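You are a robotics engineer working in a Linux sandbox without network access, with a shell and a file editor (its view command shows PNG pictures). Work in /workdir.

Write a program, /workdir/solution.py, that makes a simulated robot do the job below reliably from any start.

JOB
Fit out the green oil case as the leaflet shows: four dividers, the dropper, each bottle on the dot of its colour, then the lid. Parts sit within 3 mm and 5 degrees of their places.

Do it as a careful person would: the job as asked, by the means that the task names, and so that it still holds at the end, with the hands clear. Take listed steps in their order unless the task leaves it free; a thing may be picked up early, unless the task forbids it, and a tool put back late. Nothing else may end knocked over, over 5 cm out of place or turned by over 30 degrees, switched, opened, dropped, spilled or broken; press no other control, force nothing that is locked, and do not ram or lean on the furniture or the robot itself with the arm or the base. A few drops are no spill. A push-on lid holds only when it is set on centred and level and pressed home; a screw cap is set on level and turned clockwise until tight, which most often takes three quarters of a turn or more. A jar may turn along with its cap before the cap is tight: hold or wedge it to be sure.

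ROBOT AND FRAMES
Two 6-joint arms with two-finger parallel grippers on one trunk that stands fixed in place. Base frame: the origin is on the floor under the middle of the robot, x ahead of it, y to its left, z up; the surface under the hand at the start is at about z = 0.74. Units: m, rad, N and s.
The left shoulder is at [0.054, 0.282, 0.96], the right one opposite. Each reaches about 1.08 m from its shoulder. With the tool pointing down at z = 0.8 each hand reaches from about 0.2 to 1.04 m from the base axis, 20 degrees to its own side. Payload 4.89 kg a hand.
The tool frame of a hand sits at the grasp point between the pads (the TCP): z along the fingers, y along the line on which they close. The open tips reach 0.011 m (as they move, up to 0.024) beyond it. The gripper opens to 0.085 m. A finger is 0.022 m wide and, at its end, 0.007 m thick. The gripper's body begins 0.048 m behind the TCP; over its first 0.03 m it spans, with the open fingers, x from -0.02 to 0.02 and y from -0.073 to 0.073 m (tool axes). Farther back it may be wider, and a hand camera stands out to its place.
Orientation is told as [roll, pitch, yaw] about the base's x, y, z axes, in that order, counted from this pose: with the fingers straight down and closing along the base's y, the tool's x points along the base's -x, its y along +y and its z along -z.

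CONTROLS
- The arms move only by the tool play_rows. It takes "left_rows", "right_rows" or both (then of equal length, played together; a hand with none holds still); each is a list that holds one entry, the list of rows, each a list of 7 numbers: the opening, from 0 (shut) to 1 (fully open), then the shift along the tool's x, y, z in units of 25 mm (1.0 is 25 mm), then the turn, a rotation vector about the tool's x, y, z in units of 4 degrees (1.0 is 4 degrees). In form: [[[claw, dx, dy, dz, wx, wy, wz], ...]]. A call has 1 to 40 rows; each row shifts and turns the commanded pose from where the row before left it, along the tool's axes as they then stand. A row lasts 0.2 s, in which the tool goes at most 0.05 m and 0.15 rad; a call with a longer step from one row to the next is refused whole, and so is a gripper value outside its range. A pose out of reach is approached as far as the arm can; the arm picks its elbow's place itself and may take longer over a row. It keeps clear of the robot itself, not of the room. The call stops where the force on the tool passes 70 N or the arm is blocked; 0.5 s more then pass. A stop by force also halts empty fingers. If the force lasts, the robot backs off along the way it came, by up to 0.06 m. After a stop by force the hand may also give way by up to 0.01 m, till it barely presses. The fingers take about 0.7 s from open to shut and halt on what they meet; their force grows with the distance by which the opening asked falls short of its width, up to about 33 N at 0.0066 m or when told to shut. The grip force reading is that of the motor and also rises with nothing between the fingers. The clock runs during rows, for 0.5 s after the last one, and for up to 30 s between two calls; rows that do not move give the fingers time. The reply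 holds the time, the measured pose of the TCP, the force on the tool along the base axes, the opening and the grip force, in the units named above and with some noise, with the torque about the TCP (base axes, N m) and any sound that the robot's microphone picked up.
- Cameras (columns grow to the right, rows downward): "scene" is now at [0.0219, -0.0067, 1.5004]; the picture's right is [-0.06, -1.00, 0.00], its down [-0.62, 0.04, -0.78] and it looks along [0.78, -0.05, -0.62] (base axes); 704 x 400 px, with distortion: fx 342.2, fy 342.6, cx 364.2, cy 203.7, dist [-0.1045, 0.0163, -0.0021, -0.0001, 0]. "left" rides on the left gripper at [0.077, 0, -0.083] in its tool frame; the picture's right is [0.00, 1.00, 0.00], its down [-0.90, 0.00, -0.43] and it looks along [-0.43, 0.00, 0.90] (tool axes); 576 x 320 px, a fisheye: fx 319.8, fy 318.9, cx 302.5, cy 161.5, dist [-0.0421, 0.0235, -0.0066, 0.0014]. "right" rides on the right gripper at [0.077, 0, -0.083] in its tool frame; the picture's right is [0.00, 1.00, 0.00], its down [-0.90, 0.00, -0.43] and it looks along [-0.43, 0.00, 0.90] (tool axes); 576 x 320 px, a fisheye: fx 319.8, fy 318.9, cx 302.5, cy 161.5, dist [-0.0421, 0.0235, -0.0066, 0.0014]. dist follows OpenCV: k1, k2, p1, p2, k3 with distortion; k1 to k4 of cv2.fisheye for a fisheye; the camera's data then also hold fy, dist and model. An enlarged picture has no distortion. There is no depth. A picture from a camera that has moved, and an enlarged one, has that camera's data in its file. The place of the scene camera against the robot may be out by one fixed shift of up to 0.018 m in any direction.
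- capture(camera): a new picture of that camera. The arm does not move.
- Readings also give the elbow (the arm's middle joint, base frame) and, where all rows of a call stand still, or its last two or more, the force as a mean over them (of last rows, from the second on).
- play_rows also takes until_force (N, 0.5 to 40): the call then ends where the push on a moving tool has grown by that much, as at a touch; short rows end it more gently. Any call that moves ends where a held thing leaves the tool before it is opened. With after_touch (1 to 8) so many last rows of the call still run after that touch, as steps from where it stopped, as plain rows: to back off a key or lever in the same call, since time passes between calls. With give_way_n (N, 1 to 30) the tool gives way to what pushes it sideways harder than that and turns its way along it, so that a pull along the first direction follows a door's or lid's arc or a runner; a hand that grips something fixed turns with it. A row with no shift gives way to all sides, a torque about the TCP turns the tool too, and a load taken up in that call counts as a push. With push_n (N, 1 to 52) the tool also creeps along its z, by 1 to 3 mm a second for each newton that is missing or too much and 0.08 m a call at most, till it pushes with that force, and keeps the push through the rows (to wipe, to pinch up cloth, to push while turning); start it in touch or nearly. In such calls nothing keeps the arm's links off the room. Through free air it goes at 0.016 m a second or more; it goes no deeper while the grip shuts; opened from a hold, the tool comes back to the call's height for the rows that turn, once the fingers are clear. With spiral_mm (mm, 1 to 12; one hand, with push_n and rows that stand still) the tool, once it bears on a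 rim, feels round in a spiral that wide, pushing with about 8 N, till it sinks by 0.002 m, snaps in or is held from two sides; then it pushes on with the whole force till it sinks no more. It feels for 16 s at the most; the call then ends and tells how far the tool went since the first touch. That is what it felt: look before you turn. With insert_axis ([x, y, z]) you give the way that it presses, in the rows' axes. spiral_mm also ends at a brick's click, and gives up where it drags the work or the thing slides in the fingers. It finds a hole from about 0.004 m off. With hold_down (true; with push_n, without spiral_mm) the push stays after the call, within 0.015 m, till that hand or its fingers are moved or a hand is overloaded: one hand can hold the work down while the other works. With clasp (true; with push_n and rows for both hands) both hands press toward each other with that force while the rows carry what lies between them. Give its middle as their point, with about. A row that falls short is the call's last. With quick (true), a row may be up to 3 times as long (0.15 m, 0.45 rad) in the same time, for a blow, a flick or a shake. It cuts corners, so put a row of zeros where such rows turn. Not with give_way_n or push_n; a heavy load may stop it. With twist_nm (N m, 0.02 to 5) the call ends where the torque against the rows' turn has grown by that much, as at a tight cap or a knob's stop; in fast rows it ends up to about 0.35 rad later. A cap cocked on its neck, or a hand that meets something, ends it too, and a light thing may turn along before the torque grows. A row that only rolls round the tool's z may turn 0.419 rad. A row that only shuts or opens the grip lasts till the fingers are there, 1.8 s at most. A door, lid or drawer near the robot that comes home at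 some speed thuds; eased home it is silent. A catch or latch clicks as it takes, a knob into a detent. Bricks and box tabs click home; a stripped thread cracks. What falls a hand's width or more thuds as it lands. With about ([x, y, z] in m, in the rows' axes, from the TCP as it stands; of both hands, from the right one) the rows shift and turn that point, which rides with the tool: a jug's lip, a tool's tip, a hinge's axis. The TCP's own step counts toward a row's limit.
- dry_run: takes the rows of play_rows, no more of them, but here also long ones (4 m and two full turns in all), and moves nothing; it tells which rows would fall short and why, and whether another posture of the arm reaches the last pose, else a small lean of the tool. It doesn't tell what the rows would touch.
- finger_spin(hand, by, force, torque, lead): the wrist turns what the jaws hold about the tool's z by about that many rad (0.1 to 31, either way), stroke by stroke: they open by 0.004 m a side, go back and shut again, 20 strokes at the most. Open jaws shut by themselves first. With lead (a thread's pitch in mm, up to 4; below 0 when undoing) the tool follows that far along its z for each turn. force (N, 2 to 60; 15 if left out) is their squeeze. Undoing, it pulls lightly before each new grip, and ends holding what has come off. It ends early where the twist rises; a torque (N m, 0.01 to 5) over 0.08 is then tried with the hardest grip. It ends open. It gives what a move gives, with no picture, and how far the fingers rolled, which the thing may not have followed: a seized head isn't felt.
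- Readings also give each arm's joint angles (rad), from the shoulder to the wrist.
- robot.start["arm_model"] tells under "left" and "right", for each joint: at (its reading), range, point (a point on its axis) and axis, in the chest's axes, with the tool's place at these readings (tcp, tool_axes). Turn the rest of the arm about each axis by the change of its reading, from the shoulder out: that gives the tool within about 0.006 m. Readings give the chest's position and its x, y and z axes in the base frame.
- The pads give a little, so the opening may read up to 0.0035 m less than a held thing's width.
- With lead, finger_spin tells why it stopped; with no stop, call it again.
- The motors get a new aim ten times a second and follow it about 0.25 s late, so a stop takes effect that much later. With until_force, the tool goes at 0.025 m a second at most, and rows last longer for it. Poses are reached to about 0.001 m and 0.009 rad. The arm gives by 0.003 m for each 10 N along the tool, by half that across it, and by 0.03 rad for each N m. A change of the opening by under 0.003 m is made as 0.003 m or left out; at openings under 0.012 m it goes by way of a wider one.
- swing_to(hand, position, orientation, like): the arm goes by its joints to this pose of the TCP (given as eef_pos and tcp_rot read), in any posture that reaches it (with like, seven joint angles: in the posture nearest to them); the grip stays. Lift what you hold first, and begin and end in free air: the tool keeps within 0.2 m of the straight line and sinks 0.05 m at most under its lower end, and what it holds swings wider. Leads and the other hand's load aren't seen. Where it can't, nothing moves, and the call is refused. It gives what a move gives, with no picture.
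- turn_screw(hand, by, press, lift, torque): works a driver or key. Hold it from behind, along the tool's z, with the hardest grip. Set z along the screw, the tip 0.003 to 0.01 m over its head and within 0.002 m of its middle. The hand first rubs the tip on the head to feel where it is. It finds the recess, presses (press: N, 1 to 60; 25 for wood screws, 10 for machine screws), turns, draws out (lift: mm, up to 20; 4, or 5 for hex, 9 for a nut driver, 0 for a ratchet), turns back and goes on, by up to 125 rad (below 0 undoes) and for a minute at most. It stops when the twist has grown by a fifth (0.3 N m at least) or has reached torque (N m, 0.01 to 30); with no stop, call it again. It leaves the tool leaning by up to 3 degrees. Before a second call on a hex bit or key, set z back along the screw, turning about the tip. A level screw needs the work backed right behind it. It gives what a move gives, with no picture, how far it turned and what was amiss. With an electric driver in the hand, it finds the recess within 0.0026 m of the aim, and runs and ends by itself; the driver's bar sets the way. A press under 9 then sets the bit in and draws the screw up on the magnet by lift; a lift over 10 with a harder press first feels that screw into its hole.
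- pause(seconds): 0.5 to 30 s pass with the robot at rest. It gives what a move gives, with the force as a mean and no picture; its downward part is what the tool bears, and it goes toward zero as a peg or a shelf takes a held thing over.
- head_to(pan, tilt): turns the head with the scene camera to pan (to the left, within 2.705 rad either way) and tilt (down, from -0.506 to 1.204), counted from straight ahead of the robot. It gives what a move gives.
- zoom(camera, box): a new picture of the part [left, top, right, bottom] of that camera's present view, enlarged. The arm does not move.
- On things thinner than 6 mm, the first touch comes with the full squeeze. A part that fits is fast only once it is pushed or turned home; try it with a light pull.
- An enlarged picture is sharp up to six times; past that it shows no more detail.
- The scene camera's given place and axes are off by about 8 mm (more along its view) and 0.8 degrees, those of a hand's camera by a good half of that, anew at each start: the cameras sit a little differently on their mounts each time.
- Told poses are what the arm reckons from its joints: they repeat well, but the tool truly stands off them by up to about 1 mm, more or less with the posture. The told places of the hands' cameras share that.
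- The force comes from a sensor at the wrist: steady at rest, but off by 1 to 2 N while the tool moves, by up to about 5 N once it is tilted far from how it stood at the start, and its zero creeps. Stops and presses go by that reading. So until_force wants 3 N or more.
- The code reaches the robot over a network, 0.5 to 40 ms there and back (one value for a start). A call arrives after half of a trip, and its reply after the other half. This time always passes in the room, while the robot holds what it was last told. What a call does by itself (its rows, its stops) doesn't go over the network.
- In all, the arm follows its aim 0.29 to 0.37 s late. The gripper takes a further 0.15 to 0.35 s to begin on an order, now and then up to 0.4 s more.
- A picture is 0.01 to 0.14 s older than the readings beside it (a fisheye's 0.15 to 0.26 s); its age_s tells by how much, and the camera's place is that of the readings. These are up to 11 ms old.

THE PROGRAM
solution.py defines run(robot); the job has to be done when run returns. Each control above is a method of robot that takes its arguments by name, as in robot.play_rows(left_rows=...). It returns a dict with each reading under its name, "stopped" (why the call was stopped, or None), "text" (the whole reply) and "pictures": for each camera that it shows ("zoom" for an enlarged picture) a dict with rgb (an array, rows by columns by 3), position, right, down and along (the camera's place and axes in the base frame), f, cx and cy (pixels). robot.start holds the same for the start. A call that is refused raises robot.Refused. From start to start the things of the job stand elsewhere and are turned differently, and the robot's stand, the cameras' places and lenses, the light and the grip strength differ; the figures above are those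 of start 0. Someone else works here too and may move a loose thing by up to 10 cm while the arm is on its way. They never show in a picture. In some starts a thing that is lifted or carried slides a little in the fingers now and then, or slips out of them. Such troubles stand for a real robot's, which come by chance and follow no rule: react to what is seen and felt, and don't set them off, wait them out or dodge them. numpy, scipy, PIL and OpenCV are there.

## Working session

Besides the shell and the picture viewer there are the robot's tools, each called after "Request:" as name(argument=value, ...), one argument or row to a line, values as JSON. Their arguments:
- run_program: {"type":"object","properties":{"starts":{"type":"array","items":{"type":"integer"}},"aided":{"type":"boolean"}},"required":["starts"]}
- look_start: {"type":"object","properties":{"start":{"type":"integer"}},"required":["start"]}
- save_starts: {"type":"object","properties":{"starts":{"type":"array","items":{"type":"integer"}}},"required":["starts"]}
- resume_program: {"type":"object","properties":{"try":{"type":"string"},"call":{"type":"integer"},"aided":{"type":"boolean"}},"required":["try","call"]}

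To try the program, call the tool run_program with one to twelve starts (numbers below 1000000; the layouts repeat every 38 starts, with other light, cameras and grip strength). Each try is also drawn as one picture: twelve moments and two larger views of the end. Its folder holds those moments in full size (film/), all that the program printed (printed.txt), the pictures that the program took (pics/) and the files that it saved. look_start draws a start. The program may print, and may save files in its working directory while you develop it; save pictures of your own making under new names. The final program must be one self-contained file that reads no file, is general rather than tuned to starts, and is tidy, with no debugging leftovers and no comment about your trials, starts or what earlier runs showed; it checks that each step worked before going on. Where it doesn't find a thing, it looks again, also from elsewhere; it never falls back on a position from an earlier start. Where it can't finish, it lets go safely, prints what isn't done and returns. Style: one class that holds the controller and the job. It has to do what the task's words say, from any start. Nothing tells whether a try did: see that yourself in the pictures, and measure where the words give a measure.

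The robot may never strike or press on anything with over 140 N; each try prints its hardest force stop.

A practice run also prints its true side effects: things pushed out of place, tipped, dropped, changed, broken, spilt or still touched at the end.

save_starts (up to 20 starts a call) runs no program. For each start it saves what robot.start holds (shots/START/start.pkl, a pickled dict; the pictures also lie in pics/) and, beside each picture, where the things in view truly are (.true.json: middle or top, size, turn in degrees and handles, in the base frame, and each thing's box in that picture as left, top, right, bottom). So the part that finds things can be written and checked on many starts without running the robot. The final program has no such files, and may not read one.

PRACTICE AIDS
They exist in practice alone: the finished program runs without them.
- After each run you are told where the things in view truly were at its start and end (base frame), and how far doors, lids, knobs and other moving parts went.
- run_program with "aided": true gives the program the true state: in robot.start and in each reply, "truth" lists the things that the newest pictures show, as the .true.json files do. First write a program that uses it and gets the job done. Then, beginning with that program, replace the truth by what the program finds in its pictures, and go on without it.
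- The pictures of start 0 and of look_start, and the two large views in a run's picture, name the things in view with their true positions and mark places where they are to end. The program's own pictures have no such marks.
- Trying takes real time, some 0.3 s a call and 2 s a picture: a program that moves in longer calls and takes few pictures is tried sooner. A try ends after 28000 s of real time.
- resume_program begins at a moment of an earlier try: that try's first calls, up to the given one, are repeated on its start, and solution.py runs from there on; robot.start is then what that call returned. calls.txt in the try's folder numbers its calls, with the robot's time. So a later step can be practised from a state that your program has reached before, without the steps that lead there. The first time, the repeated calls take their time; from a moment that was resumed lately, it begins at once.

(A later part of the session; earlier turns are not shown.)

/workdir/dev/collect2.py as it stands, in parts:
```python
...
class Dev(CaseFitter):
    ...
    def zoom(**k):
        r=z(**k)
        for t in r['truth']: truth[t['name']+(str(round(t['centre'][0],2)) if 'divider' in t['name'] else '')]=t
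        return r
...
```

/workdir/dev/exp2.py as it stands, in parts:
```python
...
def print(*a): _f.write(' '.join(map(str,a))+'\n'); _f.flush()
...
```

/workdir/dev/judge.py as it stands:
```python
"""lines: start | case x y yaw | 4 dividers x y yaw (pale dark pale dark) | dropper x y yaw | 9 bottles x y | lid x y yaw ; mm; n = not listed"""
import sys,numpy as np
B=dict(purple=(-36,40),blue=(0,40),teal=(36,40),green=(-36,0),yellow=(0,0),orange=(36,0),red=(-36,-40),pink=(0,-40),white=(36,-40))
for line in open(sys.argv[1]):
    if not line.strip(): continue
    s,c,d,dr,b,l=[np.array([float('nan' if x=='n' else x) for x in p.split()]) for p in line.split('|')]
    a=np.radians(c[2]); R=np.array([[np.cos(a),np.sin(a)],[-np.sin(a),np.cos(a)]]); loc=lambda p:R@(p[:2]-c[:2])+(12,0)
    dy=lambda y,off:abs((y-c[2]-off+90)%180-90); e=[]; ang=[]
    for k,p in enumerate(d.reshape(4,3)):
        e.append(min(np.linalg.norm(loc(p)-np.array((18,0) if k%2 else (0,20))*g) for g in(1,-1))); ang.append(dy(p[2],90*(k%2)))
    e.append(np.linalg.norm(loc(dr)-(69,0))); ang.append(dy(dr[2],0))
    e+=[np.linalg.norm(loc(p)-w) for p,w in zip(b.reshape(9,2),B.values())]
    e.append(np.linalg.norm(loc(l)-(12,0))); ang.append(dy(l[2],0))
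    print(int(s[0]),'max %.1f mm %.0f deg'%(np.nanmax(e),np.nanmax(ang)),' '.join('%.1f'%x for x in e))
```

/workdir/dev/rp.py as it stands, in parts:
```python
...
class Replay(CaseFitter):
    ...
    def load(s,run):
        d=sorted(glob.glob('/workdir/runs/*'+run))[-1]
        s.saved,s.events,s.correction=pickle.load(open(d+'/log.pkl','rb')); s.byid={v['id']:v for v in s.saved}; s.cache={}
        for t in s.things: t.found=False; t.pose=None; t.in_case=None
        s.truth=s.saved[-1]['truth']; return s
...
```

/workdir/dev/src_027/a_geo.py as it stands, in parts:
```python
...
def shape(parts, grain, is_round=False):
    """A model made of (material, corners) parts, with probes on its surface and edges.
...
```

Request:
run_program(
  starts=[150,151,152,154,159,160,161,166,169,174,175,178],
)

```text
start 150: the program ran to its end; ended at 872 s after 464 calls; force stops 0; side effects: none; picture: runs/028_start150/film.png
truly, at the start (base frame, m): oil case middle [0.883, 0.024, 0.764], turned 179.0 degrees; pale divider middle [0.783, 0.264, 0.763], turned -94.0 degrees; dark divider middle [0.837, 0.26, 0.763], turned -94.0 degrees; pale divider middle [0.756, 0.266, 0.763], turned -94.0 degrees; dark divider middle [0.81, 0.262, 0.763], turned -94.0 degrees; glass dropper middle [0.94, -0.325, 0.764], turned 23.0 degrees; lavender bottle middle [0.942, -0.482, 0.753], turned 178.0 degrees; eucalyptus bottle middle [0.648, -0.192, 0.77], turned 124.0 degrees; tea tree bottle middle [0.99, -0.239, 0.777], turned -104.0 degrees; peppermint bottle middle [0.726, -0.187, 0.77], turned 93.0 degrees; lemon bottle middle [0.81, -0.162, 0.752], turned -177.0 degrees; mandarin bottle middle [0.886, -0.156, 0.752], turned -178.0 degrees;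 clove bottle middle [0.669, -0.422, 0.77], turned 0.0 degrees; geranium bottle middle [0.944, -0.202, 0.777], turned 41.0 degrees; frankincense bottle middle [1.038, -0.418, 0.752], turned 89.0 degrees; oil case lid middle [1.01, 0.3, 0.779], turned -69.0 degrees
truly, at the end (base frame, m): oil case middle [0.634, 0.001, 0.764], turned 160.0 degrees; pale divider middle [0.652, 0.016, 0.761], turned 160.0 degrees; dark divider middle [0.662, -0.01, 0.761], turned 70.0 degrees; pale divider middle [0.638, -0.022, 0.761], turned 160.0 degrees; dark divider middle [0.628, 0.004, 0.761], turned 70.0 degrees; glass dropper middle [0.58, 0.022, 0.786], turned 159.0 degrees; lavender bottle middle [0.665, -0.053, 0.776], turned 4.0 degrees; eucalyptus bottle middle [0.632, -0.04, 0.776], turned 128.0 degrees; tea tree bottle middle [0.598, -0.028, 0.776], turned -109.0 degrees; peppermint bottle middle [0.679, -0.015, 0.776], turned 115.0 degrees; lemon bottle middle [0.645, -0.003, 0.776], turned -3.0 degrees; mandarin bottle middle [0.611, 0.009, 0.776], turned -151.0 degrees; clove bottle middle [0.692, 0.021, 0.776], turned 36.0 degrees; geranium bottle middle [0.659, 0.036, 0.776], turned 160.0 degrees; frankincense bottle middle [0.625, 0.047, 0.776], turned -169.0 degrees; oil case lid middle [0.634, 0.001, 0.802], turned 160.0 degrees
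The case is fitted out and closed.

start 151: the program ran to its end; ended at 886 s after 468 calls; force stops 0; side effects: none; picture: runs/028_start151/film.png
truly, at the start (base frame, m): oil case middle [0.784, 0.075, 0.764], turned -170.0 degrees; pale divider middle [0.728, 0.363, 0.763], turned -92.0 degrees; dark divider middle [0.782, 0.361, 0.763], turned -92.0 degrees; pale divider middle [0.701, 0.364, 0.763], turned -92.0 degrees; dark divider middle [0.755, 0.362, 0.763], turned -92.0 degrees; glass dropper middle [0.802, -0.338, 0.756], turned -173.0 degrees; lavender bottle middle [0.772, -0.187, 0.777], turned -2.0 degrees; eucalyptus bottle middle [0.655, -0.324, 0.77], turned -154.0 degrees; tea tree bottle middle [0.942, -0.275, 0.777], turned -59.0 degrees; peppermint bottle middle [0.632, -0.143, 0.752], turned -91.0 degrees; lemon bottle middle [0.978, -0.133, 0.769], turned -14.0 degrees; mandarin bottle middle [0.927, -0.385, 0.752], turned 2.0 degrees; clove bottle middle [0.763, -0.391, 0.753], turned -5.0 degrees; geranium bottle middle [0.8, -0.086, 0.77], turned -45.0 degrees; frankincense bottle middle [0.85, -0.161, 0.777], turned 157.0 degrees; oil case lid middle [0.919, 0.393, 0.78], turned 10.0 degrees
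truly, at the end (base frame, m): oil case middle [0.607, 0.018, 0.764], turned -160.0 degrees; pale divider middle [0.611, 0.041, 0.761], turned -160.0 degrees; dark divider middle [0.635, 0.029, 0.761], turned 110.0 degrees; pale divider middle [0.625, 0.004, 0.761], turned 20.0 degrees; dark divider middle [0.601, 0.016, 0.761], turned 110.0 degrees; glass dropper middle [0.553, -0.001, 0.786], turned 20.0 degrees; lavender bottle middle [0.665, -0.003, 0.776], turned 4.0 degrees; eucalyptus bottle middle [0.631, -0.015, 0.776], turned -127.0 degrees; tea tree bottle middle [0.598, -0.027, 0.776], turned -39.0 degrees; peppermint bottle middle [0.651, 0.035, 0.776], turned -119.0 degrees; lemon bottle middle [0.619, 0.022, 0.776], turned -101.0 degrees; mandarin bottle middle [0.585, 0.009, 0.776], turned 83.0 degrees; clove bottle middle [0.639, 0.072, 0.776], turned -70.0 degrees; geranium bottle middle [0.604, 0.06, 0.775], turned 2.0 degrees; frankincense bottle middle [0.57, 0.048, 0.776], turned -156.0 degrees; oil case lid middle [0.606, 0.018, 0.802], turned 20.0 degrees
The case is fitted out and closed.

start 152: the program ran to its end; ended at 927 s after 508 calls; force stops 0; side effects: none; picture: runs/028_start152/film.png
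truly, at the start (base frame, m): oil case middle [0.833, -0.025, 0.764], turned -144.0 degrees; pale divider middle [0.769, 0.259, 0.763], turned -93.0 degrees; dark divider middle [0.823, 0.256, 0.763], turned -93.0 degrees; pale divider middle [0.742, 0.26, 0.763], turned -93.0 degrees; dark divider middle [0.796, 0.257, 0.763], turned -93.0 degrees; glass dropper middle [0.974, -0.424, 0.756], turned 79.0 degrees; lavender bottle middle [0.863, -0.139, 0.753], turned -6.0 degrees; eucalyptus bottle middle [0.746, -0.309, 0.777], turned -171.0 degrees; tea tree bottle middle [0.949, -0.38, 0.777], turned -113.0 degrees; peppermint bottle middle [0.641, -0.26, 0.77], turned 43.0 degrees; lemon bottle middle [0.888, -0.426, 0.777], turned -40.0 degrees; mandarin bottle middle [0.833, -0.294, 0.777], turned 139.0 degrees; clove bottle middle [0.686, -0.406, 0.77], turned 13.0 degrees; geranium bottle middle [1.05, -0.337, 0.752], turned 86.0 degrees; frankincense bottle middle [0.995, -0.222, 0.777], turned 122.0 degrees; oil case lid middle [0.927, 0.328, 0.78], turned -176.0 degrees
truly, at the end (base frame, m): oil case middle [0.703, 0.013, 0.764], turned -130.0 degrees; pale divider middle [0.696, 0.035, 0.761], turned -130.0 degrees; dark divider middle [0.723, 0.036, 0.761], turned 140.0 degrees; pale divider middle [0.726, 0.009, 0.761], turned -130.0 degrees; dark divider middle [0.699, 0.008, 0.761], turned 140.0 degrees; glass dropper middle [0.665, -0.03, 0.786], turned -131.0 degrees; lavender bottle middle [0.765, 0.024, 0.776], turned -160.0 degrees; eucalyptus bottle middle [0.742, -0.004, 0.776], turned -148.0 degrees; tea tree bottle middle [0.718, -0.031, 0.776], turned -86.0 degrees; peppermint bottle middle [0.734, 0.05, 0.776], turned 46.0 degrees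; lemon bottle middle [0.711, 0.023, 0.776], turned 62.0 degrees; mandarin bottle middle [0.688, -0.005, 0.776], turned -131.0 degrees; clove bottle middle [0.704, 0.075, 0.776], turned 21.0 degrees; oil case lid middle [0.703, 0.013, 0.802], turned -130.0 degrees
The case is fitted out and closed.

start 154: the program ran to its end; ended at 1006 s after 535 calls; force stops 0; side effects: none; picture: runs/028_start154/film.png
truly, at the start (base frame, m): oil case middle [0.868, 0.096, 0.764], turned 174.0 degrees; pale divider middle [0.72, 0.393, 0.763], turned -99.0 degrees; dark divider middle [0.774, 0.384, 0.763], turned -99.0 degrees; pale divider middle [0.694, 0.397, 0.763], turned -99.0 degrees; dark divider middle [0.747, 0.388, 0.763], turned -99.0 degrees; glass dropper middle [0.815, -0.315, 0.762], turned -90.0 degrees; lavender bottle middle [0.934, -0.213, 0.777], turned -120.0 degrees; eucalyptus bottle middle [0.665, -0.307, 0.77], turned 30.0 degrees; tea tree bottle middle [0.9, -0.046, 0.752], turned -1.0 degrees; peppermint bottle middle [0.737, -0.05, 0.752], turned 179.0 degrees; lemon bottle middle [0.866, -0.353, 0.77], turned 61.0 degrees; mandarin bottle middle [0.859, -0.155, 0.777], turned -100.0 degrees; clove bottle middle [0.604, -0.205, 0.77], turned -8.0 degrees; geranium bottle middle [0.933, -0.338, 0.777], turned -113.0 degrees; frankincense bottle middle [0.852, -0.262, 0.777], turned 67.0 degrees; oil case lid middle [0.905, 0.44, 0.779], turned -111.0 degrees
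truly, at the end (base frame, m): oil case middle [0.589, 0.01, 0.764], turned 160.0 degrees; pale divider middle [0.607, 0.025, 0.761], turned 160.0 degrees; dark divider middle [0.617, 0.0, 0.761], turned 70.0 degrees; pale divider middle [0.593, -0.013, 0.761], turned 160.0 degrees; dark divider middle [0.583, 0.012, 0.761], turned 70.0 degrees; glass dropper middle [0.535, 0.03, 0.786], turned 159.0 degrees; lavender bottle middle [0.619, -0.044, 0.776], turned -123.0 degrees; eucalyptus bottle middle [0.586, -0.032, 0.775], turned 37.0 degrees; tea tree bottle middle [0.553, -0.02, 0.776], turned -142.0 degrees; peppermint bottle middle [0.633, -0.007, 0.776], turned -52.0 degrees; lemon bottle middle [0.601, 0.006, 0.776], turned 83.0 degrees; mandarin bottle middle [0.566, 0.019, 0.776], turned -83.0 degrees; clove bottle middle [0.648, 0.031, 0.776], turned 97.0 degrees; geranium bottle middle [0.614, 0.042, 0.776], turned -83.0 degrees; frankincense bottle middle [0.58, 0.055, 0.776], turned 86.0 degrees; oil case lid middle [0.589, 0.01, 0.802], turned 160.0 degrees
The case is fitted out and closed.

start 159: the program ran to its end; ended at 810 s after 446 calls; force stops 0; side effects: none; picture: runs/028_start159/film.png
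truly, at the start (base frame, m): oil case middle [0.863, 0.058, 0.764], turned -166.0 degrees; pale divider middle [0.734, 0.312, 0.763], turned -92.0 degrees; dark divider middle [0.788, 0.311, 0.763], turned -92.0 degrees; pale divider middle [0.707, 0.313, 0.763], turned -92.0 degrees; dark divider middle [0.761, 0.311, 0.763], turned -92.0 degrees; glass dropper middle [0.912, -0.358, 0.757], turned -161.0 degrees; lavender bottle middle [0.812, -0.389, 0.777], turned -28.0 degrees; eucalyptus bottle middle [0.698, -0.175, 0.777], turned -61.0 degrees; tea tree bottle middle [0.935, -0.283, 0.777], turned 85.0 degrees; peppermint bottle middle [0.648, -0.238, 0.77], turned 35.0 degrees; lemon bottle middle [0.829, -0.135, 0.77], turned -150.0 degrees; mandarin bottle middle [0.764, -0.439, 0.752], turned 180.0 degrees; clove bottle middle [0.715, -0.435, 0.753], turned -4.0 degrees; geranium bottle middle [0.92, -0.136, 0.77], turned 88.0 degrees; frankincense bottle middle [0.976, -0.237, 0.752], turned -100.0 degrees; oil case lid middle [0.884, 0.308, 0.78], turned -92.0 degrees
truly, at the end (base frame, m): oil case middle [0.634, -0.002, 0.764], turned -160.0 degrees; pale divider middle [0.639, 0.02, 0.761], turned -160.0 degrees; dark divider middle [0.662, 0.008, 0.761], turned -70.0 degrees; pale divider middle [0.653, -0.017, 0.761], turned -160.0 degrees; dark divider middle [0.628, -0.005, 0.761], turned -70.0 degrees; glass dropper middle [0.58, -0.022, 0.786], turned -160.0 degrees; lavender bottle middle [0.693, -0.023, 0.776], turned 3.0 degrees; eucalyptus bottle middle [0.659, -0.036, 0.776], turned -54.0 degrees; tea tree bottle middle [0.625, -0.048, 0.776], turned 96.0 degrees; peppermint bottle middle [0.679, 0.014, 0.776], turned 91.0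 degrees; mandarin bottle middle [0.611, -0.011, 0.776], turned -146.0 degrees; clove bottle middle [0.667, 0.052, 0.776], turned 107.0 degrees; oil case lid middle [0.635, -0.002, 0.802], turned -160.0 degrees
The case is fitted out and closed.

start 160: the program ran to its end; ended at 862 s after 472 calls; force stops 0; side effects: none; picture: runs/028_start160/film.png
truly, at the start (base frame, m): oil case middle [0.827, 0.064, 0.764], turned 152.0 degrees; pale divider middle [0.782, 0.362, 0.763], turned -87.0 degrees; dark divider middle [0.836, 0.366, 0.763], turned -87.0 degrees; pale divider middle [0.755, 0.361, 0.763], turned -87.0 degrees; dark divider middle [0.809, 0.364, 0.763], turned -87.0 degrees; glass dropper middle [0.935, -0.232, 0.764], turned 9.0 degrees; lavender bottle middle [1.045, -0.287, 0.752], turned 87.0 degrees; eucalyptus bottle middle [0.642, -0.198, 0.77], turned -173.0 degrees; tea tree bottle middle [1.043, -0.227, 0.752], turned 87.0 degrees; peppermint bottle middle [0.785, -0.255, 0.777], turned -96.0 degrees; lemon bottle middle [0.823, -0.255, 0.777], turned -25.0 degrees; mandarin bottle middle [0.828, -0.064, 0.753], turned -165.0 degrees; clove bottle middle [0.665, -0.096, 0.77], turned 77.0 degrees; geranium bottle middle [0.993, -0.339, 0.777], turned 169.0 degrees; frankincense bottle middle [0.878, -0.313, 0.777], turned 138.0 degrees; oil case lid middle [0.945, 0.402, 0.78], turned 12.0 degrees
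truly, at the end (base frame, m): oil case middle [0.633, 0.053, 0.764], turned 151.0 degrees; pale divider middle [0.653, 0.065, 0.761], turned 151.0 degrees; dark divider middle [0.659, 0.038, 0.761], turned 61.0 degrees; pale divider middle [0.633, 0.03, 0.761], turned 151.0 degrees; dark divider middle [0.627, 0.056, 0.761], turned 61.0 degrees; glass dropper middle [0.583, 0.081, 0.786], turned 152.0 degrees; lavender bottle middle [0.655, -0.004, 0.776], turned 144.0 degrees; eucalyptus bottle middle [0.624, 0.012, 0.776], turned -164.0 degrees; tea tree bottle middle [0.592, 0.029, 0.776], turned -143.0 degrees; peppermint bottle middle [0.675, 0.03, 0.776], turned -78.0 degrees; lemon bottle middle [0.644, 0.048, 0.776], turned -5.0 degrees; mandarin bottle middle [0.612, 0.065, 0.776], turned -35.0 degrees; clove bottle middle [0.695, 0.064, 0.776], turned 77.0 degrees; geranium bottle middle [0.663, 0.082, 0.776], turned -177.0 degrees; frankincense bottle middle [0.632, 0.1, 0.776], turned -179.0 degrees; oil case lid middle [0.633, 0.053, 0.802], turned -29.0 degrees
The case is fitted out and closed.

start 161: the program ran to its end; ended at 886 s after 490 calls; force stops 0; side effects: none; picture: runs/028_start161/film.png
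truly, at the start (base frame, m): oil case middle [0.828, 0.044, 0.764], turned -82.0 degrees; pale divider middle [0.727, 0.305, 0.763], turned -94.0 degrees; dark divider middle [0.781, 0.301, 0.763], turned -94.0 degrees; pale divider middle [0.7, 0.306, 0.763], turned -94.0 degrees; dark divider middle [0.754, 0.303, 0.763], turned -94.0 degrees; glass dropper middle [0.754, -0.399, 0.756], turned 18.0 degrees; lavender bottle middle [0.982, -0.348, 0.752], turned 89.0 degrees; eucalyptus bottle middle [0.582, -0.202, 0.77], turned -89.0 degrees; tea tree bottle middle [0.78, -0.292, 0.777], turned -122.0 degrees; peppermint bottle middle [0.635, -0.238, 0.752], turned 91.0 degrees; lemon bottle middle [0.856, -0.27, 0.777], turned 40.0 degrees; mandarin bottle middle [0.857, -0.162, 0.777], turned 54.0 degrees; clove bottle middle [0.688, -0.153, 0.777], turned 111.0 degrees; geranium bottle middle [0.959, -0.257, 0.77], turned 113.0 degrees; frankincense bottle middle [0.814, -0.384, 0.777], turned -118.0 degrees; oil case lid middle [0.917, 0.386, 0.779], turned -135.0 degrees
truly, at the end (base frame, m): oil case middle [0.632, 0.0, 0.764], turned -70.0 degrees; pale divider middle [0.609, 0.004, 0.761], turned 110.0 degrees; dark divider middle [0.622, 0.028, 0.761], turned -160.0 degrees; pale divider middle [0.647, 0.017, 0.761], turned 110.0 degrees; dark divider middle [0.634, -0.006, 0.761], turned -160.0 degrees; glass dropper middle [0.652, -0.054, 0.786], turned -70.0 degrees; lavender bottle middle [0.653, 0.058, 0.776], turned -31.0 degrees; eucalyptus bottle middle [0.666, 0.024, 0.776], turned -130.0 degrees; tea tree bottle middle [0.678, -0.01, 0.776], turned -52.0 degrees; peppermint bottle middle [0.616, 0.045, 0.776], turned -83.0 degrees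; lemon bottle middle [0.628, 0.01, 0.776], turned 106.0 degrees; mandarin bottle middle [0.641, -0.023, 0.776], turned 24.0 degrees; clove bottle middle [0.578, 0.032, 0.776], turned 168.0 degrees; geranium bottle middle [0.592, -0.003, 0.776], turned 80.0 degrees; frankincense bottle middle [0.603, -0.037, 0.776], turned -86.0 degrees; oil case lid middle [0.632, 0.0, 0.802], turned 110.0 degrees
The case is fitted out and closed.

start 166: the program ran to its end; ended at 800 s after 446 calls; force stops 0; side effects: none; picture: runs/028_start166/film.png
truly, at the start (base frame, m): oil case middle [0.783, 0.121, 0.764], turned -134.0 degrees; pale divider middle [0.722, 0.391, 0.763], turned -96.0 degrees; dark divider middle [0.776, 0.386, 0.763], turned -96.0 degrees; pale divider middle [0.696, 0.394, 0.763], turned -96.0 degrees; dark divider middle [0.749, 0.389, 0.763], turned -96.0 degrees; glass dropper middle [0.748, -0.373, 0.748], turned 76.0 degrees; lavender bottle middle [0.851, -0.226, 0.777], turned -11.0 degrees; eucalyptus bottle middle [0.646, -0.065, 0.752], turned 90.0 degrees; tea tree bottle middle [0.777, -0.129, 0.777], turned 4.0 degrees; peppermint bottle middle [0.622, -0.119, 0.77], turned -106.0 degrees; lemon bottle middle [0.914, -0.34, 0.752], turned -6.0 degrees; mandarin bottle middle [0.958, -0.116, 0.77], turned -173.0 degrees; clove bottle middle [0.641, -0.254, 0.77], turned -148.0 degrees; geranium bottle middle [0.943, -0.259, 0.777], turned 14.0 degrees; frankincense bottle middle [0.929, -0.209, 0.777], turned -22.0 degrees; oil case lid middle [0.934, 0.449, 0.779], turned -18.0 degrees
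truly, at the end (base frame, m): oil case middle [0.632, 0.091, 0.764], turned -134.0 degrees; pale divider middle [0.626, 0.114, 0.761], turned -134.0 degrees; dark divider middle [0.653, 0.112, 0.761], turned 136.0 degrees; pale divider middle [0.655, 0.086, 0.761], turned -134.0 degrees; dark divider middle [0.628, 0.087, 0.761], turned 136.0 degrees; glass dropper middle [0.592, 0.05, 0.786], turned -134.0 degrees; lavender bottle middle [0.695, 0.098, 0.776], turned 15.0 degrees; eucalyptus bottle middle [0.669, 0.072, 0.776], turned 78.0 degrees; tea tree bottle middle [0.644, 0.046, 0.776], turned 17.0 degrees; peppermint bottle middle [0.666, 0.125, 0.776], turned -75.0 degrees; lemon bottle middle [0.641, 0.1, 0.776], turned 90.0 degrees; mandarin bottle middle [0.616, 0.075, 0.776], turned -102.0 degrees; clove bottle middle [0.638, 0.153, 0.776], turned -149.0 degrees; geranium bottle middle [0.613, 0.127, 0.776], turned -72.0 degrees; frankincense bottle middle [0.588, 0.102, 0.776], turned -28.0 degrees; oil case lid middle [0.632, 0.091, 0.802], turned -134.0 degrees
The case is fitted out and closed.

start 169: the program ran to its end; ended at 820 s after 459 calls; force stops 0; side effects: none; picture: runs/028_start169/film.png
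truly, at the start (base frame, m): oil case middle [0.837, 0.075, 0.764], turned -136.0 degrees; pale divider middle [0.724, 0.38, 0.763], turned -98.0 degrees; dark divider middle [0.777, 0.372, 0.763], turned -98.0 degrees; pale divider middle [0.697, 0.384, 0.763], turned -98.0 degrees; dark divider middle [0.751, 0.376, 0.763], turned -98.0 degrees; glass dropper middle [0.801, -0.357, 0.751], turned -7.0 degrees; lavender bottle middle [0.938, -0.355, 0.77], turned -21.0 degrees; eucalyptus bottle middle [0.629, -0.117, 0.77], turned 98.0 degrees; tea tree bottle middle [0.895, -0.048, 0.752], turned 2.0 degrees; peppermint bottle middle [0.703, -0.327, 0.777], turned 73.0 degrees; lemon bottle middle [0.935, -0.249, 0.777], turned 9.0 degrees; mandarin bottle middle [0.992, -0.219, 0.753], turned 92.0 degrees; clove bottle middle [0.654, -0.278, 0.77], turned -75.0 degrees; geranium bottle middle [0.75, -0.304, 0.777], turned 11.0 degrees; frankincense bottle middle [0.85, -0.168, 0.777], turned 157.0 degrees; oil case lid middle [0.917, 0.391, 0.78], turned -173.0 degrees
truly, at the end (base frame, m): oil case middle [0.643, 0.036, 0.764], turned -136.0 degrees; pale divider middle [0.637, 0.059, 0.761], turned -136.0 degrees; dark divider middle [0.665, 0.057, 0.761], turned 134.0 degrees; pale divider middle [0.666, 0.03, 0.761], turned -136.0 degrees; dark divider middle [0.639, 0.032, 0.761], turned 134.0 degrees; glass dropper middle [0.601, -0.004, 0.786], turned -136.0 degrees; lavender bottle middle [0.706, 0.041, 0.776], turned 13.0 degrees; eucalyptus bottle middle [0.679, 0.016, 0.776], turned 104.0 degrees; tea tree bottle middle [0.654, -0.01, 0.776], turned 162.0 degrees; peppermint bottle middle [0.678, 0.07, 0.776], turned 72.0 degrees; lemon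 bottle middle [0.651, 0.045, 0.776], turned 13.0 degrees; mandarin bottle middle [0.627, 0.018, 0.776], turned -18.0 degrees; clove bottle middle [0.649, 0.098, 0.776], turned -78.0 degrees; geranium bottle middle [0.624, 0.073, 0.776], turned 11.0 degrees; frankincense bottle middle [0.598, 0.048, 0.776], turned 148.0 degrees; oil case lid middle [0.643, 0.036, 0.802], turned -136.0 degrees
The case is fitted out and closed.

start 174: the program ran to its end; ended at 1004 s after 519 calls; force stops 0; side effects: none; picture: runs/028_start174/film.png
truly, at the start (base frame, m): oil case middle [0.822, -0.027, 0.764], turned 145.0 degrees; pale divider middle [0.727, 0.253, 0.763], turned -80.0 degrees; dark divider middle [0.781, 0.262, 0.763], turned -80.0 degrees; pale divider middle [0.701, 0.248, 0.763], turned -80.0 degrees; dark divider middle [0.754, 0.257, 0.763], turned -80.0 degrees; glass dropper middle [0.762, -0.429, 0.756], turned -129.0 degrees; lavender bottle middle [0.943, -0.424, 0.777], turned 116.0 degrees; eucalyptus bottle middle [0.632, -0.258, 0.77], turned -18.0 degrees; tea tree bottle middle [0.958, -0.32, 0.77], turned 31.0 degrees; peppermint bottle middle [0.7, -0.156, 0.753], turned -180.0 degrees; lemon bottle middle [0.897, -0.437, 0.777], turned 119.0 degrees; mandarin bottle middle [0.773, -0.205, 0.777], turned 91.0 degrees; clove bottle middle [0.642, -0.281, 0.752], turned 92.0 degrees; geranium bottle middle [0.916, -0.15, 0.752], turned 176.0 degrees; frankincense bottle middle [0.982, -0.295, 0.753], turned -102.0 degrees; oil case lid middle [0.908, 0.355, 0.779], turned 70.0 degrees
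truly, at the end (base frame, m): oil case middle [0.624, 0.0, 0.764], turned 145.0 degrees; pale divider middle [0.645, 0.009, 0.761], turned -35.0 degrees; dark divider middle [0.648, -0.018, 0.761], turned -125.0 degrees; pale divider middle [0.622, -0.024, 0.761], turned -35.0 degrees; dark divider middle [0.619, 0.004, 0.761], turned 54.0 degrees; glass dropper middle [0.577, 0.033, 0.786], turned 145.0 degrees; lavender bottle middle [0.641, -0.06, 0.776], turned 114.0 degrees; eucalyptus bottle middle [0.611, -0.04, 0.776], turned -21.0 degrees; tea tree bottle middle [0.581, -0.019, 0.776], turned 112.0 degrees; peppermint bottle middle [0.662, -0.028, 0.776], turned -136.0 degrees; lemon bottle middle [0.633, -0.007, 0.776], turned 145.0 degrees; mandarin bottle middle [0.604, 0.014, 0.776], turned 100.0 degrees; clove bottle middle [0.686, 0.005, 0.776], turned 98.0 degrees; geranium bottle middle [0.657, 0.025, 0.776], turned 161.0 degrees; frankincense bottle middle [0.628, 0.046, 0.776], turned -93.0 degrees; oil case lid middle [0.624, 0.0, 0.802], turned -35.0 degrees
The case is fitted out and closed.

start 175: the program ran to its end; ended at 855 s after 462 calls; force stops 0; side effects: none; picture: runs/028_start175/film.png
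truly, at the start (base frame, m): oil case middle [0.867, 0.082, 0.764], turned 63.0 degrees; pale divider middle [0.78, 0.367, 0.763], turned -89.0 degrees; dark divider middle [0.834, 0.368, 0.763], turned -89.0 degrees; pale divider middle [0.753, 0.366, 0.763], turned -89.0 degrees; dark divider middle [0.807, 0.367, 0.763], turned -89.0 degrees; glass dropper middle [0.91, -0.133, 0.761], turned 88.0 degrees; lavender bottle middle [0.865, -0.255, 0.777], turned -115.0 degrees; eucalyptus bottle middle [0.702, -0.272, 0.77], turned -72.0 degrees; tea tree bottle middle [0.863, -0.354, 0.77], turned 156.0 degrees; peppermint bottle middle [0.772, -0.333, 0.777], turned -113.0 degrees; lemon bottle middle [0.987, -0.384, 0.752], turned -180.0 degrees; mandarin bottle middle [0.82, -0.2, 0.777], turned -57.0 degrees; clove bottle middle [0.67, -0.165, 0.77], turned -48.0 degrees; geranium bottle middle [1.04, -0.187, 0.753], turned -91.0 degrees; frankincense bottle middle [0.812, -0.087, 0.77], turned -102.0 degrees; oil case lid middle [0.931, 0.369, 0.78], turned -89.0 degrees
truly, at the end (base frame, m): oil case middle [0.633, -0.002, 0.764], turned 64.0 degrees; pale divider middle [0.646, -0.021, 0.761], turned 64.0 degrees; dark divider middle [0.62, -0.028, 0.761], turned 154.0 degrees; pale divider middle [0.61, -0.003, 0.761], turned 64.0 degrees; dark divider middle [0.636, 0.004, 0.761], turned -26.0 degrees; glass dropper middle [0.66, 0.05, 0.786], turned 63.0 degrees; lavender bottle middle [0.576, -0.027, 0.776], turned -87.0 degrees; eucalyptus bottle middle [0.592, 0.005, 0.776], turned -41.0 degrees; tea tree bottle middle [0.609, 0.038, 0.776], turned -161.0 degrees; peppermint bottle middle [0.612, -0.045, 0.776], turned -86.0 degrees; lemon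 bottle middle [0.628, -0.012, 0.776], turned 39.0 degrees; mandarin bottle middle [0.644, 0.02, 0.776], turned 48.0 degrees; clove bottle middle [0.648, -0.062, 0.776], turned -41.0 degrees; geranium bottle middle [0.664, -0.03, 0.776], turned 47.0 degrees; frankincense bottle middle [0.679, 0.002, 0.776], turned -87.0 degrees; oil case lid middle [0.633, -0.001, 0.802], turned -116.0 degrees
The case is fitted out and closed.

start 178: the program ran to its end; ended at 934 s after 483 calls; force stops 0; side effects: none; picture: runs/028_start178/film.png
truly, at the start (base frame, m): oil case middle [0.792, 0.075, 0.764], turned 96.0 degrees; pale divider middle [0.726, 0.401, 0.763], turned -100.0 degrees; dark divider middle [0.779, 0.392, 0.763], turned -100.0 degrees; pale divider middle [0.699, 0.406, 0.763], turned -100.0 degrees; dark divider middle [0.752, 0.396, 0.763], turned -100.0 degrees; glass dropper middle [0.918, -0.402, 0.748], turned 141.0 degrees; lavender bottle middle [0.764, -0.054, 0.753], turned -179.0 degrees; eucalyptus bottle middle [0.708, -0.39, 0.752], turned -180.0 degrees; tea tree bottle middle [0.989, -0.221, 0.752], turned -88.0 degrees; peppermint bottle middle [0.562, -0.248, 0.77], turned -155.0 degrees; lemon bottle middle [0.988, -0.325, 0.753], turned 91.0 degrees; mandarin bottle middle [0.885, -0.008, 0.753], turned 148.0 degrees; clove bottle middle [0.582, -0.162, 0.77], turned -27.0 degrees; geranium bottle middle [0.849, -0.266, 0.777], turned 103.0 degrees; frankincense bottle middle [0.815, -0.195, 0.777], turned -81.0 degrees; oil case lid middle [0.933, 0.418, 0.78], turned -71.0 degrees
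truly, at the end (base frame, m): oil case middle [0.607, 0.018, 0.764], turned 110.0 degrees; pale divider middle [0.629, 0.013, 0.761], turned 110.0 degrees; dark divider middle [0.617, -0.011, 0.761], turned -160.0 degrees; pale divider middle [0.592, 0.0, 0.761], turned 110.0 degrees; dark divider middle [0.605, 0.023, 0.761], turned -160.0 degrees; glass dropper middle [0.588, 0.071, 0.786], turned -70.0 degrees; lavender bottle middle [0.585, -0.041, 0.776], turned 11.0 degrees; eucalyptus bottle middle [0.574, -0.007, 0.776], turned -102.0 degrees; tea tree bottle middle [0.561, 0.027, 0.776], turned 164.0 degrees; lemon bottle middle [0.61, 0.007, 0.776], turned -160.0 degrees; mandarin bottle middle [0.598, 0.04, 0.776], turned 50.0 degrees; clove bottle middle [0.661, -0.014, 0.776], turned 19.0 degrees; geranium bottle middle [0.648, 0.019, 0.776], turned -115.0 degrees; frankincense bottle middle [0.637, 0.054, 0.776], turned -43.0 degrees; oil case lid middle [0.607, 0.018, 0.802], turned -70.0 degrees; folded blue t-shirt middle [0.615, -0.66, 0.771], turned -89.0 degrees
The case is fitted out and closed.
```

```bash
cd /workdir && cat > dev/j028.txt <<'E'
150|634 1 160|652 16 160 662 -10 70 638 -22 160 628 4 70|580 22 159|665 -53 632 -40 598 -28 679 -15 645 -3 611 9 692 21 659 36 625 47|634 1 160
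151|607 18 -160|611 41 -160 635 29 110 625 4 20 601 16 110|553 -1 20|665 -3 631 -15 598 -27 651 35 619 22 585 9 639 72 604 60 570 48|606 18 20
152|703 13 -130|696 35 -130 723 36 140 726 9 -130 699 8 140|665 -30 -131|765 24 742 -4 718 -31 734 50 711 23 688 -5 704 75 n n n n|703 13 -130
154|589 10 160|607 25 160 617 0 70 593 -13 160 583 12 70|535 30 159|619 -44 586 -32 553 -20 633 -7 601 6 566 19 648 31 614 42 580 55|589 10 160
159|634 -2 -160|639 20 -160 662 8 -70 653 -17 -160 628 -5 -70|580 -22 -160|693 -23 659 -36 625 -48 679 14 n n 611 -11 667 52 n n n n|635 -2 -160
160|633 53 151|653 65 151 659 38 61 633 30 151 627 56 61|583 81 152|655 -4 624 12 592 29 675 30 644 48 612 65 695 64 663 82 632 100|633 53 -29
161|632 0 -70|609 4 110 622 28 -160 647 17 110 634 -6 -160|652 -54 -70|653 58 666 24 678 -10 616 45 628 10 641 -23 578 32 592 -3 603 -37|632 0 110
166|632 91 -134|626 114 -134 653 112 136 655 86 -134 628 87 136|592 50 -134|695 98 669 72 644 46 666 125 641 100 616 75 638 153 613 127 588 102|632 91 -134
169|643 36 -136|637 59 -136 665 57 134 666 30 -136 639 32 134|601 -4 -136|706 41 679 16 654 -10 678 70 651 45 627 18 649 98 624 73 598 48|643 36 -136
174|624 0 145|645 9 -35 648 -18 -125 622 -24 -35 619 4 54|577 33 145|641 -60 611 -40 581 -19 662 -28 633 -7 604 14 686 5 657 25 628 46|624 0 -35
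175|633 -2 64|646 -21 64 620 -28 154 610 -3 64 636 4 -26|660 50 63|576 -27 592 5 609 38 612 -45 628 -12 644 20 648 -62 664 -30 679 2|633 -1 -116
178|607 18 110|629 13 110 617 -11 -160 592 0 110 605 23 -160|588 71 -70|585 -41 574 -7 561 27 n n 610 7 598 40 661 -14 648 19 637 54|607 18 -70
E
python3 dev/judge.py dev/j028.txt; cat dev/last.py; python3 dev/last.py 028_start152 028_start159 028_start178; for s in 150 151 152 154 159 160 161 166 169 174 175 178; do echo $s $(cat runs/028_start$s/printed.txt | wc -l) $(ls runs/028_start$s/pics | grep -c png); done
```

```text
150 max 1.6 mm 1 deg 0.3 0.8 0.4 1.0 1.6 0.4 0.8 0.4 0.4 0.3 0.5 1.4 1.5 0.2 0.0
151 max 1.2 mm 0 deg 0.4 0.8 0.7 0.4 0.7 0.8 1.1 0.8 1.2 0.7 1.0 0.6 0.7 1.0 1.0
152 max 1.5 mm 1 deg 0.6 0.7 0.3 0.4 1.5 0.5 0.8 0.2 0.3 0.9 0.6 0.9 nan nan 0.0
154 max 1.5 mm 1 deg 0.3 0.3 0.4 0.4 0.7 1.4 0.7 0.7 1.2 0.7 0.9 0.3 1.5 0.8 0.0
159 max 1.6 mm 0 deg 1.1 0.3 0.9 1.0 0.7 0.3 0.5 0.2 0.4 nan 0.9 1.6 nan nan 1.0
160 max 1.4 mm 1 deg 0.4 0.5 0.9 0.8 0.4 1.4 0.2 0.9 0.3 1.0 0.4 0.9 0.2 0.7 0.0
161 max 1.8 mm 0 deg 0.4 0.3 1.2 0.4 0.7 0.8 1.1 1.1 0.4 1.3 0.9 0.6 1.8 0.9 0.0
166 max 1.5 mm 0 deg 0.5 0.6 0.4 0.4 0.4 0.9 0.2 0.1 0.8 0.8 1.4 1.5 1.5 1.5 0.0
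169 max 1.8 mm 0 deg 0.8 0.4 0.5 0.4 1.1 0.8 0.6 0.7 0.8 0.9 1.8 0.8 0.2 0.1 0.0
174 max 1.4 mm 1 deg 0.6 1.0 0.8 0.6 0.4 0.7 0.4 0.4 1.4 0.8 0.4 0.4 0.9 0.9 0.0
175 max 2.2 mm 1 deg 0.6 1.0 1.0 0.7 2.2 0.6 0.3 1.7 0.1 0.8 0.6 0.7 0.4 0.5 1.0
178 max 1.6 mm 0 deg 1.1 0.9 0.3 0.6 0.7 0.9 0.5 0.2 nan 1.1 1.0 0.6 1.6 0.7 0.0
"""last.py RUN...: the audit picture before the lid (the one with the most saturated pixels among the last 14) """
import sys,glob,cv2,numpy as np,os,json
ims=[]
for r in sys.argv[1:]:
    d=sorted(glob.glob('/workdir/runs/*'+r))[-1]
    fs=sorted(glob.glob(d+'/pics/*zoom.png'),key=lambda f:int(os.path.basename(f).split('_')[0]))[-16:]
    fs=[f for f in fs if json.load(open(f[:-3]+'json'))['position'][2]<1.3]
    def sc(f):
        h=cv2.cvtColor(cv2.imread(f),cv2.COLOR_BGR2HSV); return np.sum((h[...,1]>130)&(h[...,2]>120)&((h[...,0]>100)|(h[...,0]<6)))
    ok=[f for f in fs if sc(f)>0.4*max(map(sc,fs))]; f=ok[-1]
    im=cv2.resize(cv2.imread(f),(400,400),interpolation=cv2.INTER_AREA); cv2.putText(im,r+' '+os.path.basename(f)[:4],(3,14),0,0.5,(0,0,255),1); ims.append(im)
c=min(4,len(ims)); ims+=[ims[0]*0]*(-len(ims)%c)
cv2.imwrite('/workdir/view/a.png',np.vstack([np.hstack(ims[i:i+c]) for i in range(0,len(ims),c)]))
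150 1 147
151 1 153
152 1 169
154 1 174
159 1 145
160 1 148
161 1 156
166 1 144
169 1 145
174 1 156
175 1 151
178 1 151
```

View /workdir/view/a.png

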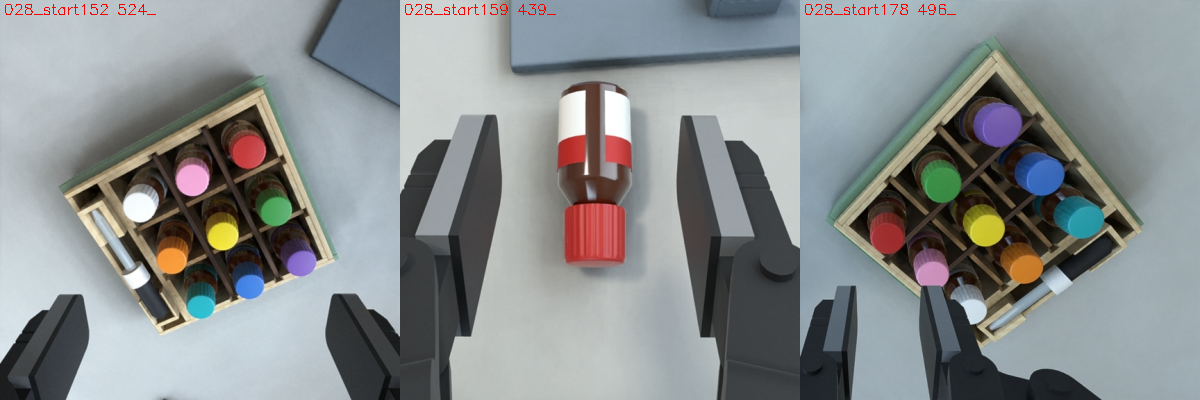

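```bash
cd /workdir && cat > /tmp/l159.py <<'E'
import glob,cv2,os,json,numpy as np
fs=sorted(glob.glob('/workdir/runs/028_start159/pics/*zoom.png'),key=lambda f:int(os.path.basename(f).split('_')[0]))[-12:]
ims=[]
for f in fs:
    im=cv2.resize(cv2.imread(f),(330,330),interpolation=cv2.INTER_AREA); cv2.putText(im,os.path.basename(f)[:4],(3,14),0,0.5,(0,0,255),1); ims.append(im)
cv2.imwrite('/workdir/view/a.png',np.vstack([np.hstack(ims[i:i+4]) for i in range(0,12,4)]))
E
python3 /tmp/l159.py; cat dev/pv.py; cat dev/fv.py | head -40; head -30 runs/028_start154/calls.txt; ls runs/028_start154 runs/028_start154/pics | head -30
```

```text
"""pv.py RUN T0 T1 [STEP] [COLS] [SIZE]: montage of a final run's own pictures between two robot times"""
import sys,glob,cv2,numpy as np,json,os
d=sorted(glob.glob('/workdir/runs/*'+sys.argv[1]))[-1]; t0,t1=map(float,sys.argv[2:4]); step,cols,size=([int(a) for a in sys.argv[4:]]+[1,8,200][len(sys.argv)-4:])
calls=[l.split() for l in open(d+'/calls.txt')]
z=[(int(c[0]),float(c[1])) for c in calls if c[3] in('zoom','capture')]
fs=sorted(glob.glob(d+'/pics/*.png'),key=lambda f:int(os.path.basename(f).split('_')[0]))[-len(z):]
if t0<0: t0,t1=z[-1][1]+t0,z[-1][1]+t1
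ims=[]
for f,(n,t) in [p for p in zip(fs,z) if t0<=p[1][1]<=t1][::step]:
    im=cv2.imread(f); k=size/max(im.shape[:2]); im=cv2.resize(im,None,fx=k,fy=k,interpolation=cv2.INTER_AREA); o=np.zeros((size,size,3),np.uint8); o[:im.shape[0],:im.shape[1]]=im[:size,:size]
    cv2.putText(o,'%s t%.0f'%(os.path.basename(f).split('_')[0],t),(3,12),0,0.45,(0,0,255),1); ims.append(o)
ims+=[ims[0]*0]*(-len(ims)%cols)
cv2.imwrite('/workdir/view/a.png',np.vstack([np.hstack(ims[i:i+cols]) for i in range(0,len(ims),cols)])); print(len(ims))
"""views from a FINAL run's pics, with world and corrections from a dev run of the same start"""
from rp import *
import json
class FinalReplay(Replay):
    def pics(s,run):
        s.dir=sorted(glob.glob('/workdir/runs/*'+run))[-1]+'/pics/'
        s.mnt={p['camera']:inv(p['carrier'])@p['told'] for p in s.saved if p['camera']!='scene'}
        s.cast={c:np.mean([p['white']/p['white'].mean() for p in s.saved if p['camera']==c],0) for c in('scene','left','right')}
        return s
    def pic(s,n,camera,width=OPEN):
        j=json.load(open(s.dir+'%03d_zoom.json'%n)); rgb=cv2.imread(s.dir+'%03d_zoom.png'%n)[...,::-1].copy(); told=told_pose(j)
        v=SimpleNamespace(id=n,rgb=rgb,camera=camera,image=(rgb/table_colour(rgb,s.cast[camera])).astype(np.float32),f=j['f'],centre=np.array([j['cx'],j['cy']]),told=told,blockers=[])
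        v.carrier=np.eye(4)
        if camera!='scene':
            v.carrier=s.carrier(n,camera,told)
            v.blockers.append(([solid(c) for c in gripper_parts(width)][3:],v.carrier,0.8*MM))
        s.correct(v); read_colours(v,s.densities,s.likely); return v
    def carrier(s,n,camera,told): return told@inv(s.mnt[camera])
1 5.0 s play_rows
2 7.8 s play_rows
3 8.9 s head_to
4 8.9 s capture
5 9.0 s zoom
6 10.1 s zoom
7 14.2 s play_rows
8 14.2 s zoom
9 17.2 s play_rows
10 17.2 s zoom
11 20.3 s play_rows
12 20.3 s zoom
13 22.5 s play_rows
14 22.5 s zoom
15 25.8 s play_rows
16 25.8 s zoom
17 31.3 s play_rows
18 31.4 s zoom
19 34.1 s play_rows
20 34.2 s zoom
21 36.6 s play_rows
22 36.6 s zoom
23 39.0 s play_rows
24 39.1 s zoom
25 42.3 s play_rows
26 46.8 s play_rows
27 46.8 s zoom
28 49.8 s play_rows
29 49.9 s zoom
30 52.9 s play_rows
runs/028_start154:
calls.txt
film
film.png
pics
printed.txt
solution.py

runs/028_start154/pics:
000_left.json
000_left.png
000_right.json
000_right.png
000_scene.json
000_scene.png
005_scene.json
005_scene.png
006_zoom.json
006_zoom.png
007_zoom.json
007_zoom.png
010_zoom.json
010_zoom.png
012_zoom.json
012_zoom.png
015_zoom.json
015_zoom.png
017_zoom.json
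017_zoom.png
020_zoom.json
```

View /workdir/view/a.png

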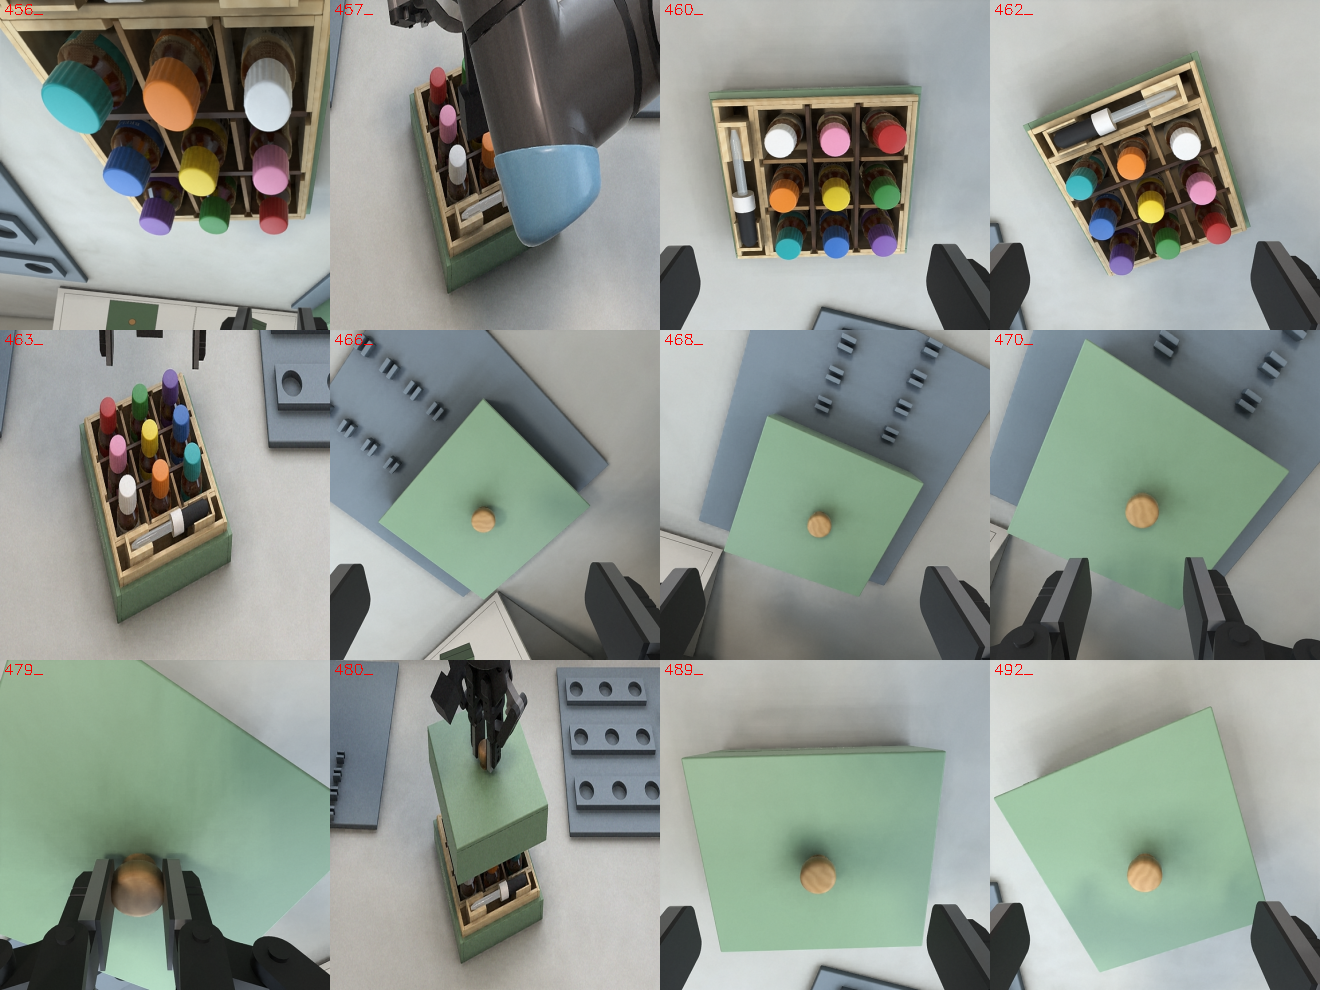

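```bash
cd /workdir && cat > dev/capm.py <<'E'
"""measure the unlisted bottles: homography from the listed caps (true places) in the pre-lid picture"""
import sys,cv2,numpy as np,json
B=dict(purple=(-36,40),blue=(0,40),teal=(36,40),green=(-36,0),yellow=(0,0),orange=(36,0),red=(-36,-40),pink=(0,-40),white=(36,-40))
L={l.split('|')[0]:l for l in open('dev/j028.txt')}
def run(s,n,seeds,size):
    im=cv2.imread('runs/028_start%s/pics/%03d_zoom.png'%(s,n)); j=json.load(open('runs/028_start%s/pics/%03d_zoom.json'%(s,n)))
    k=np.array([im.shape[1],im.shape[0]])/size; lab=cv2.cvtColor(cv2.GaussianBlur(im,(0,0),1),cv2.COLOR_BGR2LAB).astype(float)
    _,c,d,dr,b,l=[np.array([float('nan' if x=='n' else x) for x in p.split()]) for p in L[s].split('|')]
    b=b.reshape(9,2); P=[]; out=im.copy()
    for q in seeds:
        x,y=(np.array(q)*k).astype(int); m=(np.linalg.norm(lab-lab[y,x],axis=2)<9).astype(np.uint8)
        m=cv2.morphologyEx(m,cv2.MORPH_OPEN,cv2.getStructuringElement(cv2.MORPH_ELLIPSE,(7,7)))
        _,cc=cv2.connectedComponents(m); m=(cc==cc[y,x]).astype(np.uint8); dt=cv2.distanceTransform(m,cv2.DIST_L2,5)
        yy,xx=np.nonzero(dt>dt.max()-1); u,v=xx.mean(),yy.mean(); cv2.circle(out,(int(u),int(v)),int(dt.max()),(0,0,0),1)
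        r=np.array(j['along'])+(u-j['cx'])/j['f']*np.array(j['right'])+(v-j['cy'])/j['f']*np.array(j['down']); o=np.array(j['position'])
        P.append((o+r*(0.808-o[2])/r[2])[:2]*1000)
    P=np.array(P); ok=np.isfinite(b[:,0]); A,_=cv2.estimateAffinePartial2D(P[ok],b[ok],ransacReprojThreshold=10); Q=P@A[:,:2].T+A[:,2]
    a=np.radians(c[2]); R=np.array([[np.cos(a),np.sin(a)],[-np.sin(a),np.cos(a)]])
    print(s,'fit residual max %.1f'%np.linalg.norm(Q-b,axis=1)[ok].max(),{nm:round(float(np.linalg.norm(R@(q-c[:2])+(12,0)-w)),1) for (nm,w),q,o in zip(B.items(),Q,ok) if not o})
    return cv2.resize(out,(450,450),interpolation=cv2.INTER_AREA)
ims=[run('152',524,[(301,261),(250,285),(201,304),(276,210),(222,234),(172,258),(248,151),(192,179),(140,204)],400),
run('159',460,[(224,244),(176,246),(129,246),(227,193),(175,194),(124,196),(229,138),(175,139),(120,141)],330),
run('178',496,[(200,125),(242,174),(283,220),(141,181),(186,227),(223,266),(87,237),(133,272),(168,309)],400)]
cv2.imwrite('view/a.png',np.hstack(ims))
E
python3 dev/capm.py; cp view/a.png view/b.png; python3 dev/pv.py 028_start154 100 1100 1 15 112
```

```text
152 fit residual max 1.4 {'pink': 1.8, 'white': 1.9}
159 fit residual max 1.3 {'yellow': 3.1, 'pink': 2.7, 'white': 2.3}
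178 fit residual max 1.7 {'green': 2.0}
150
```

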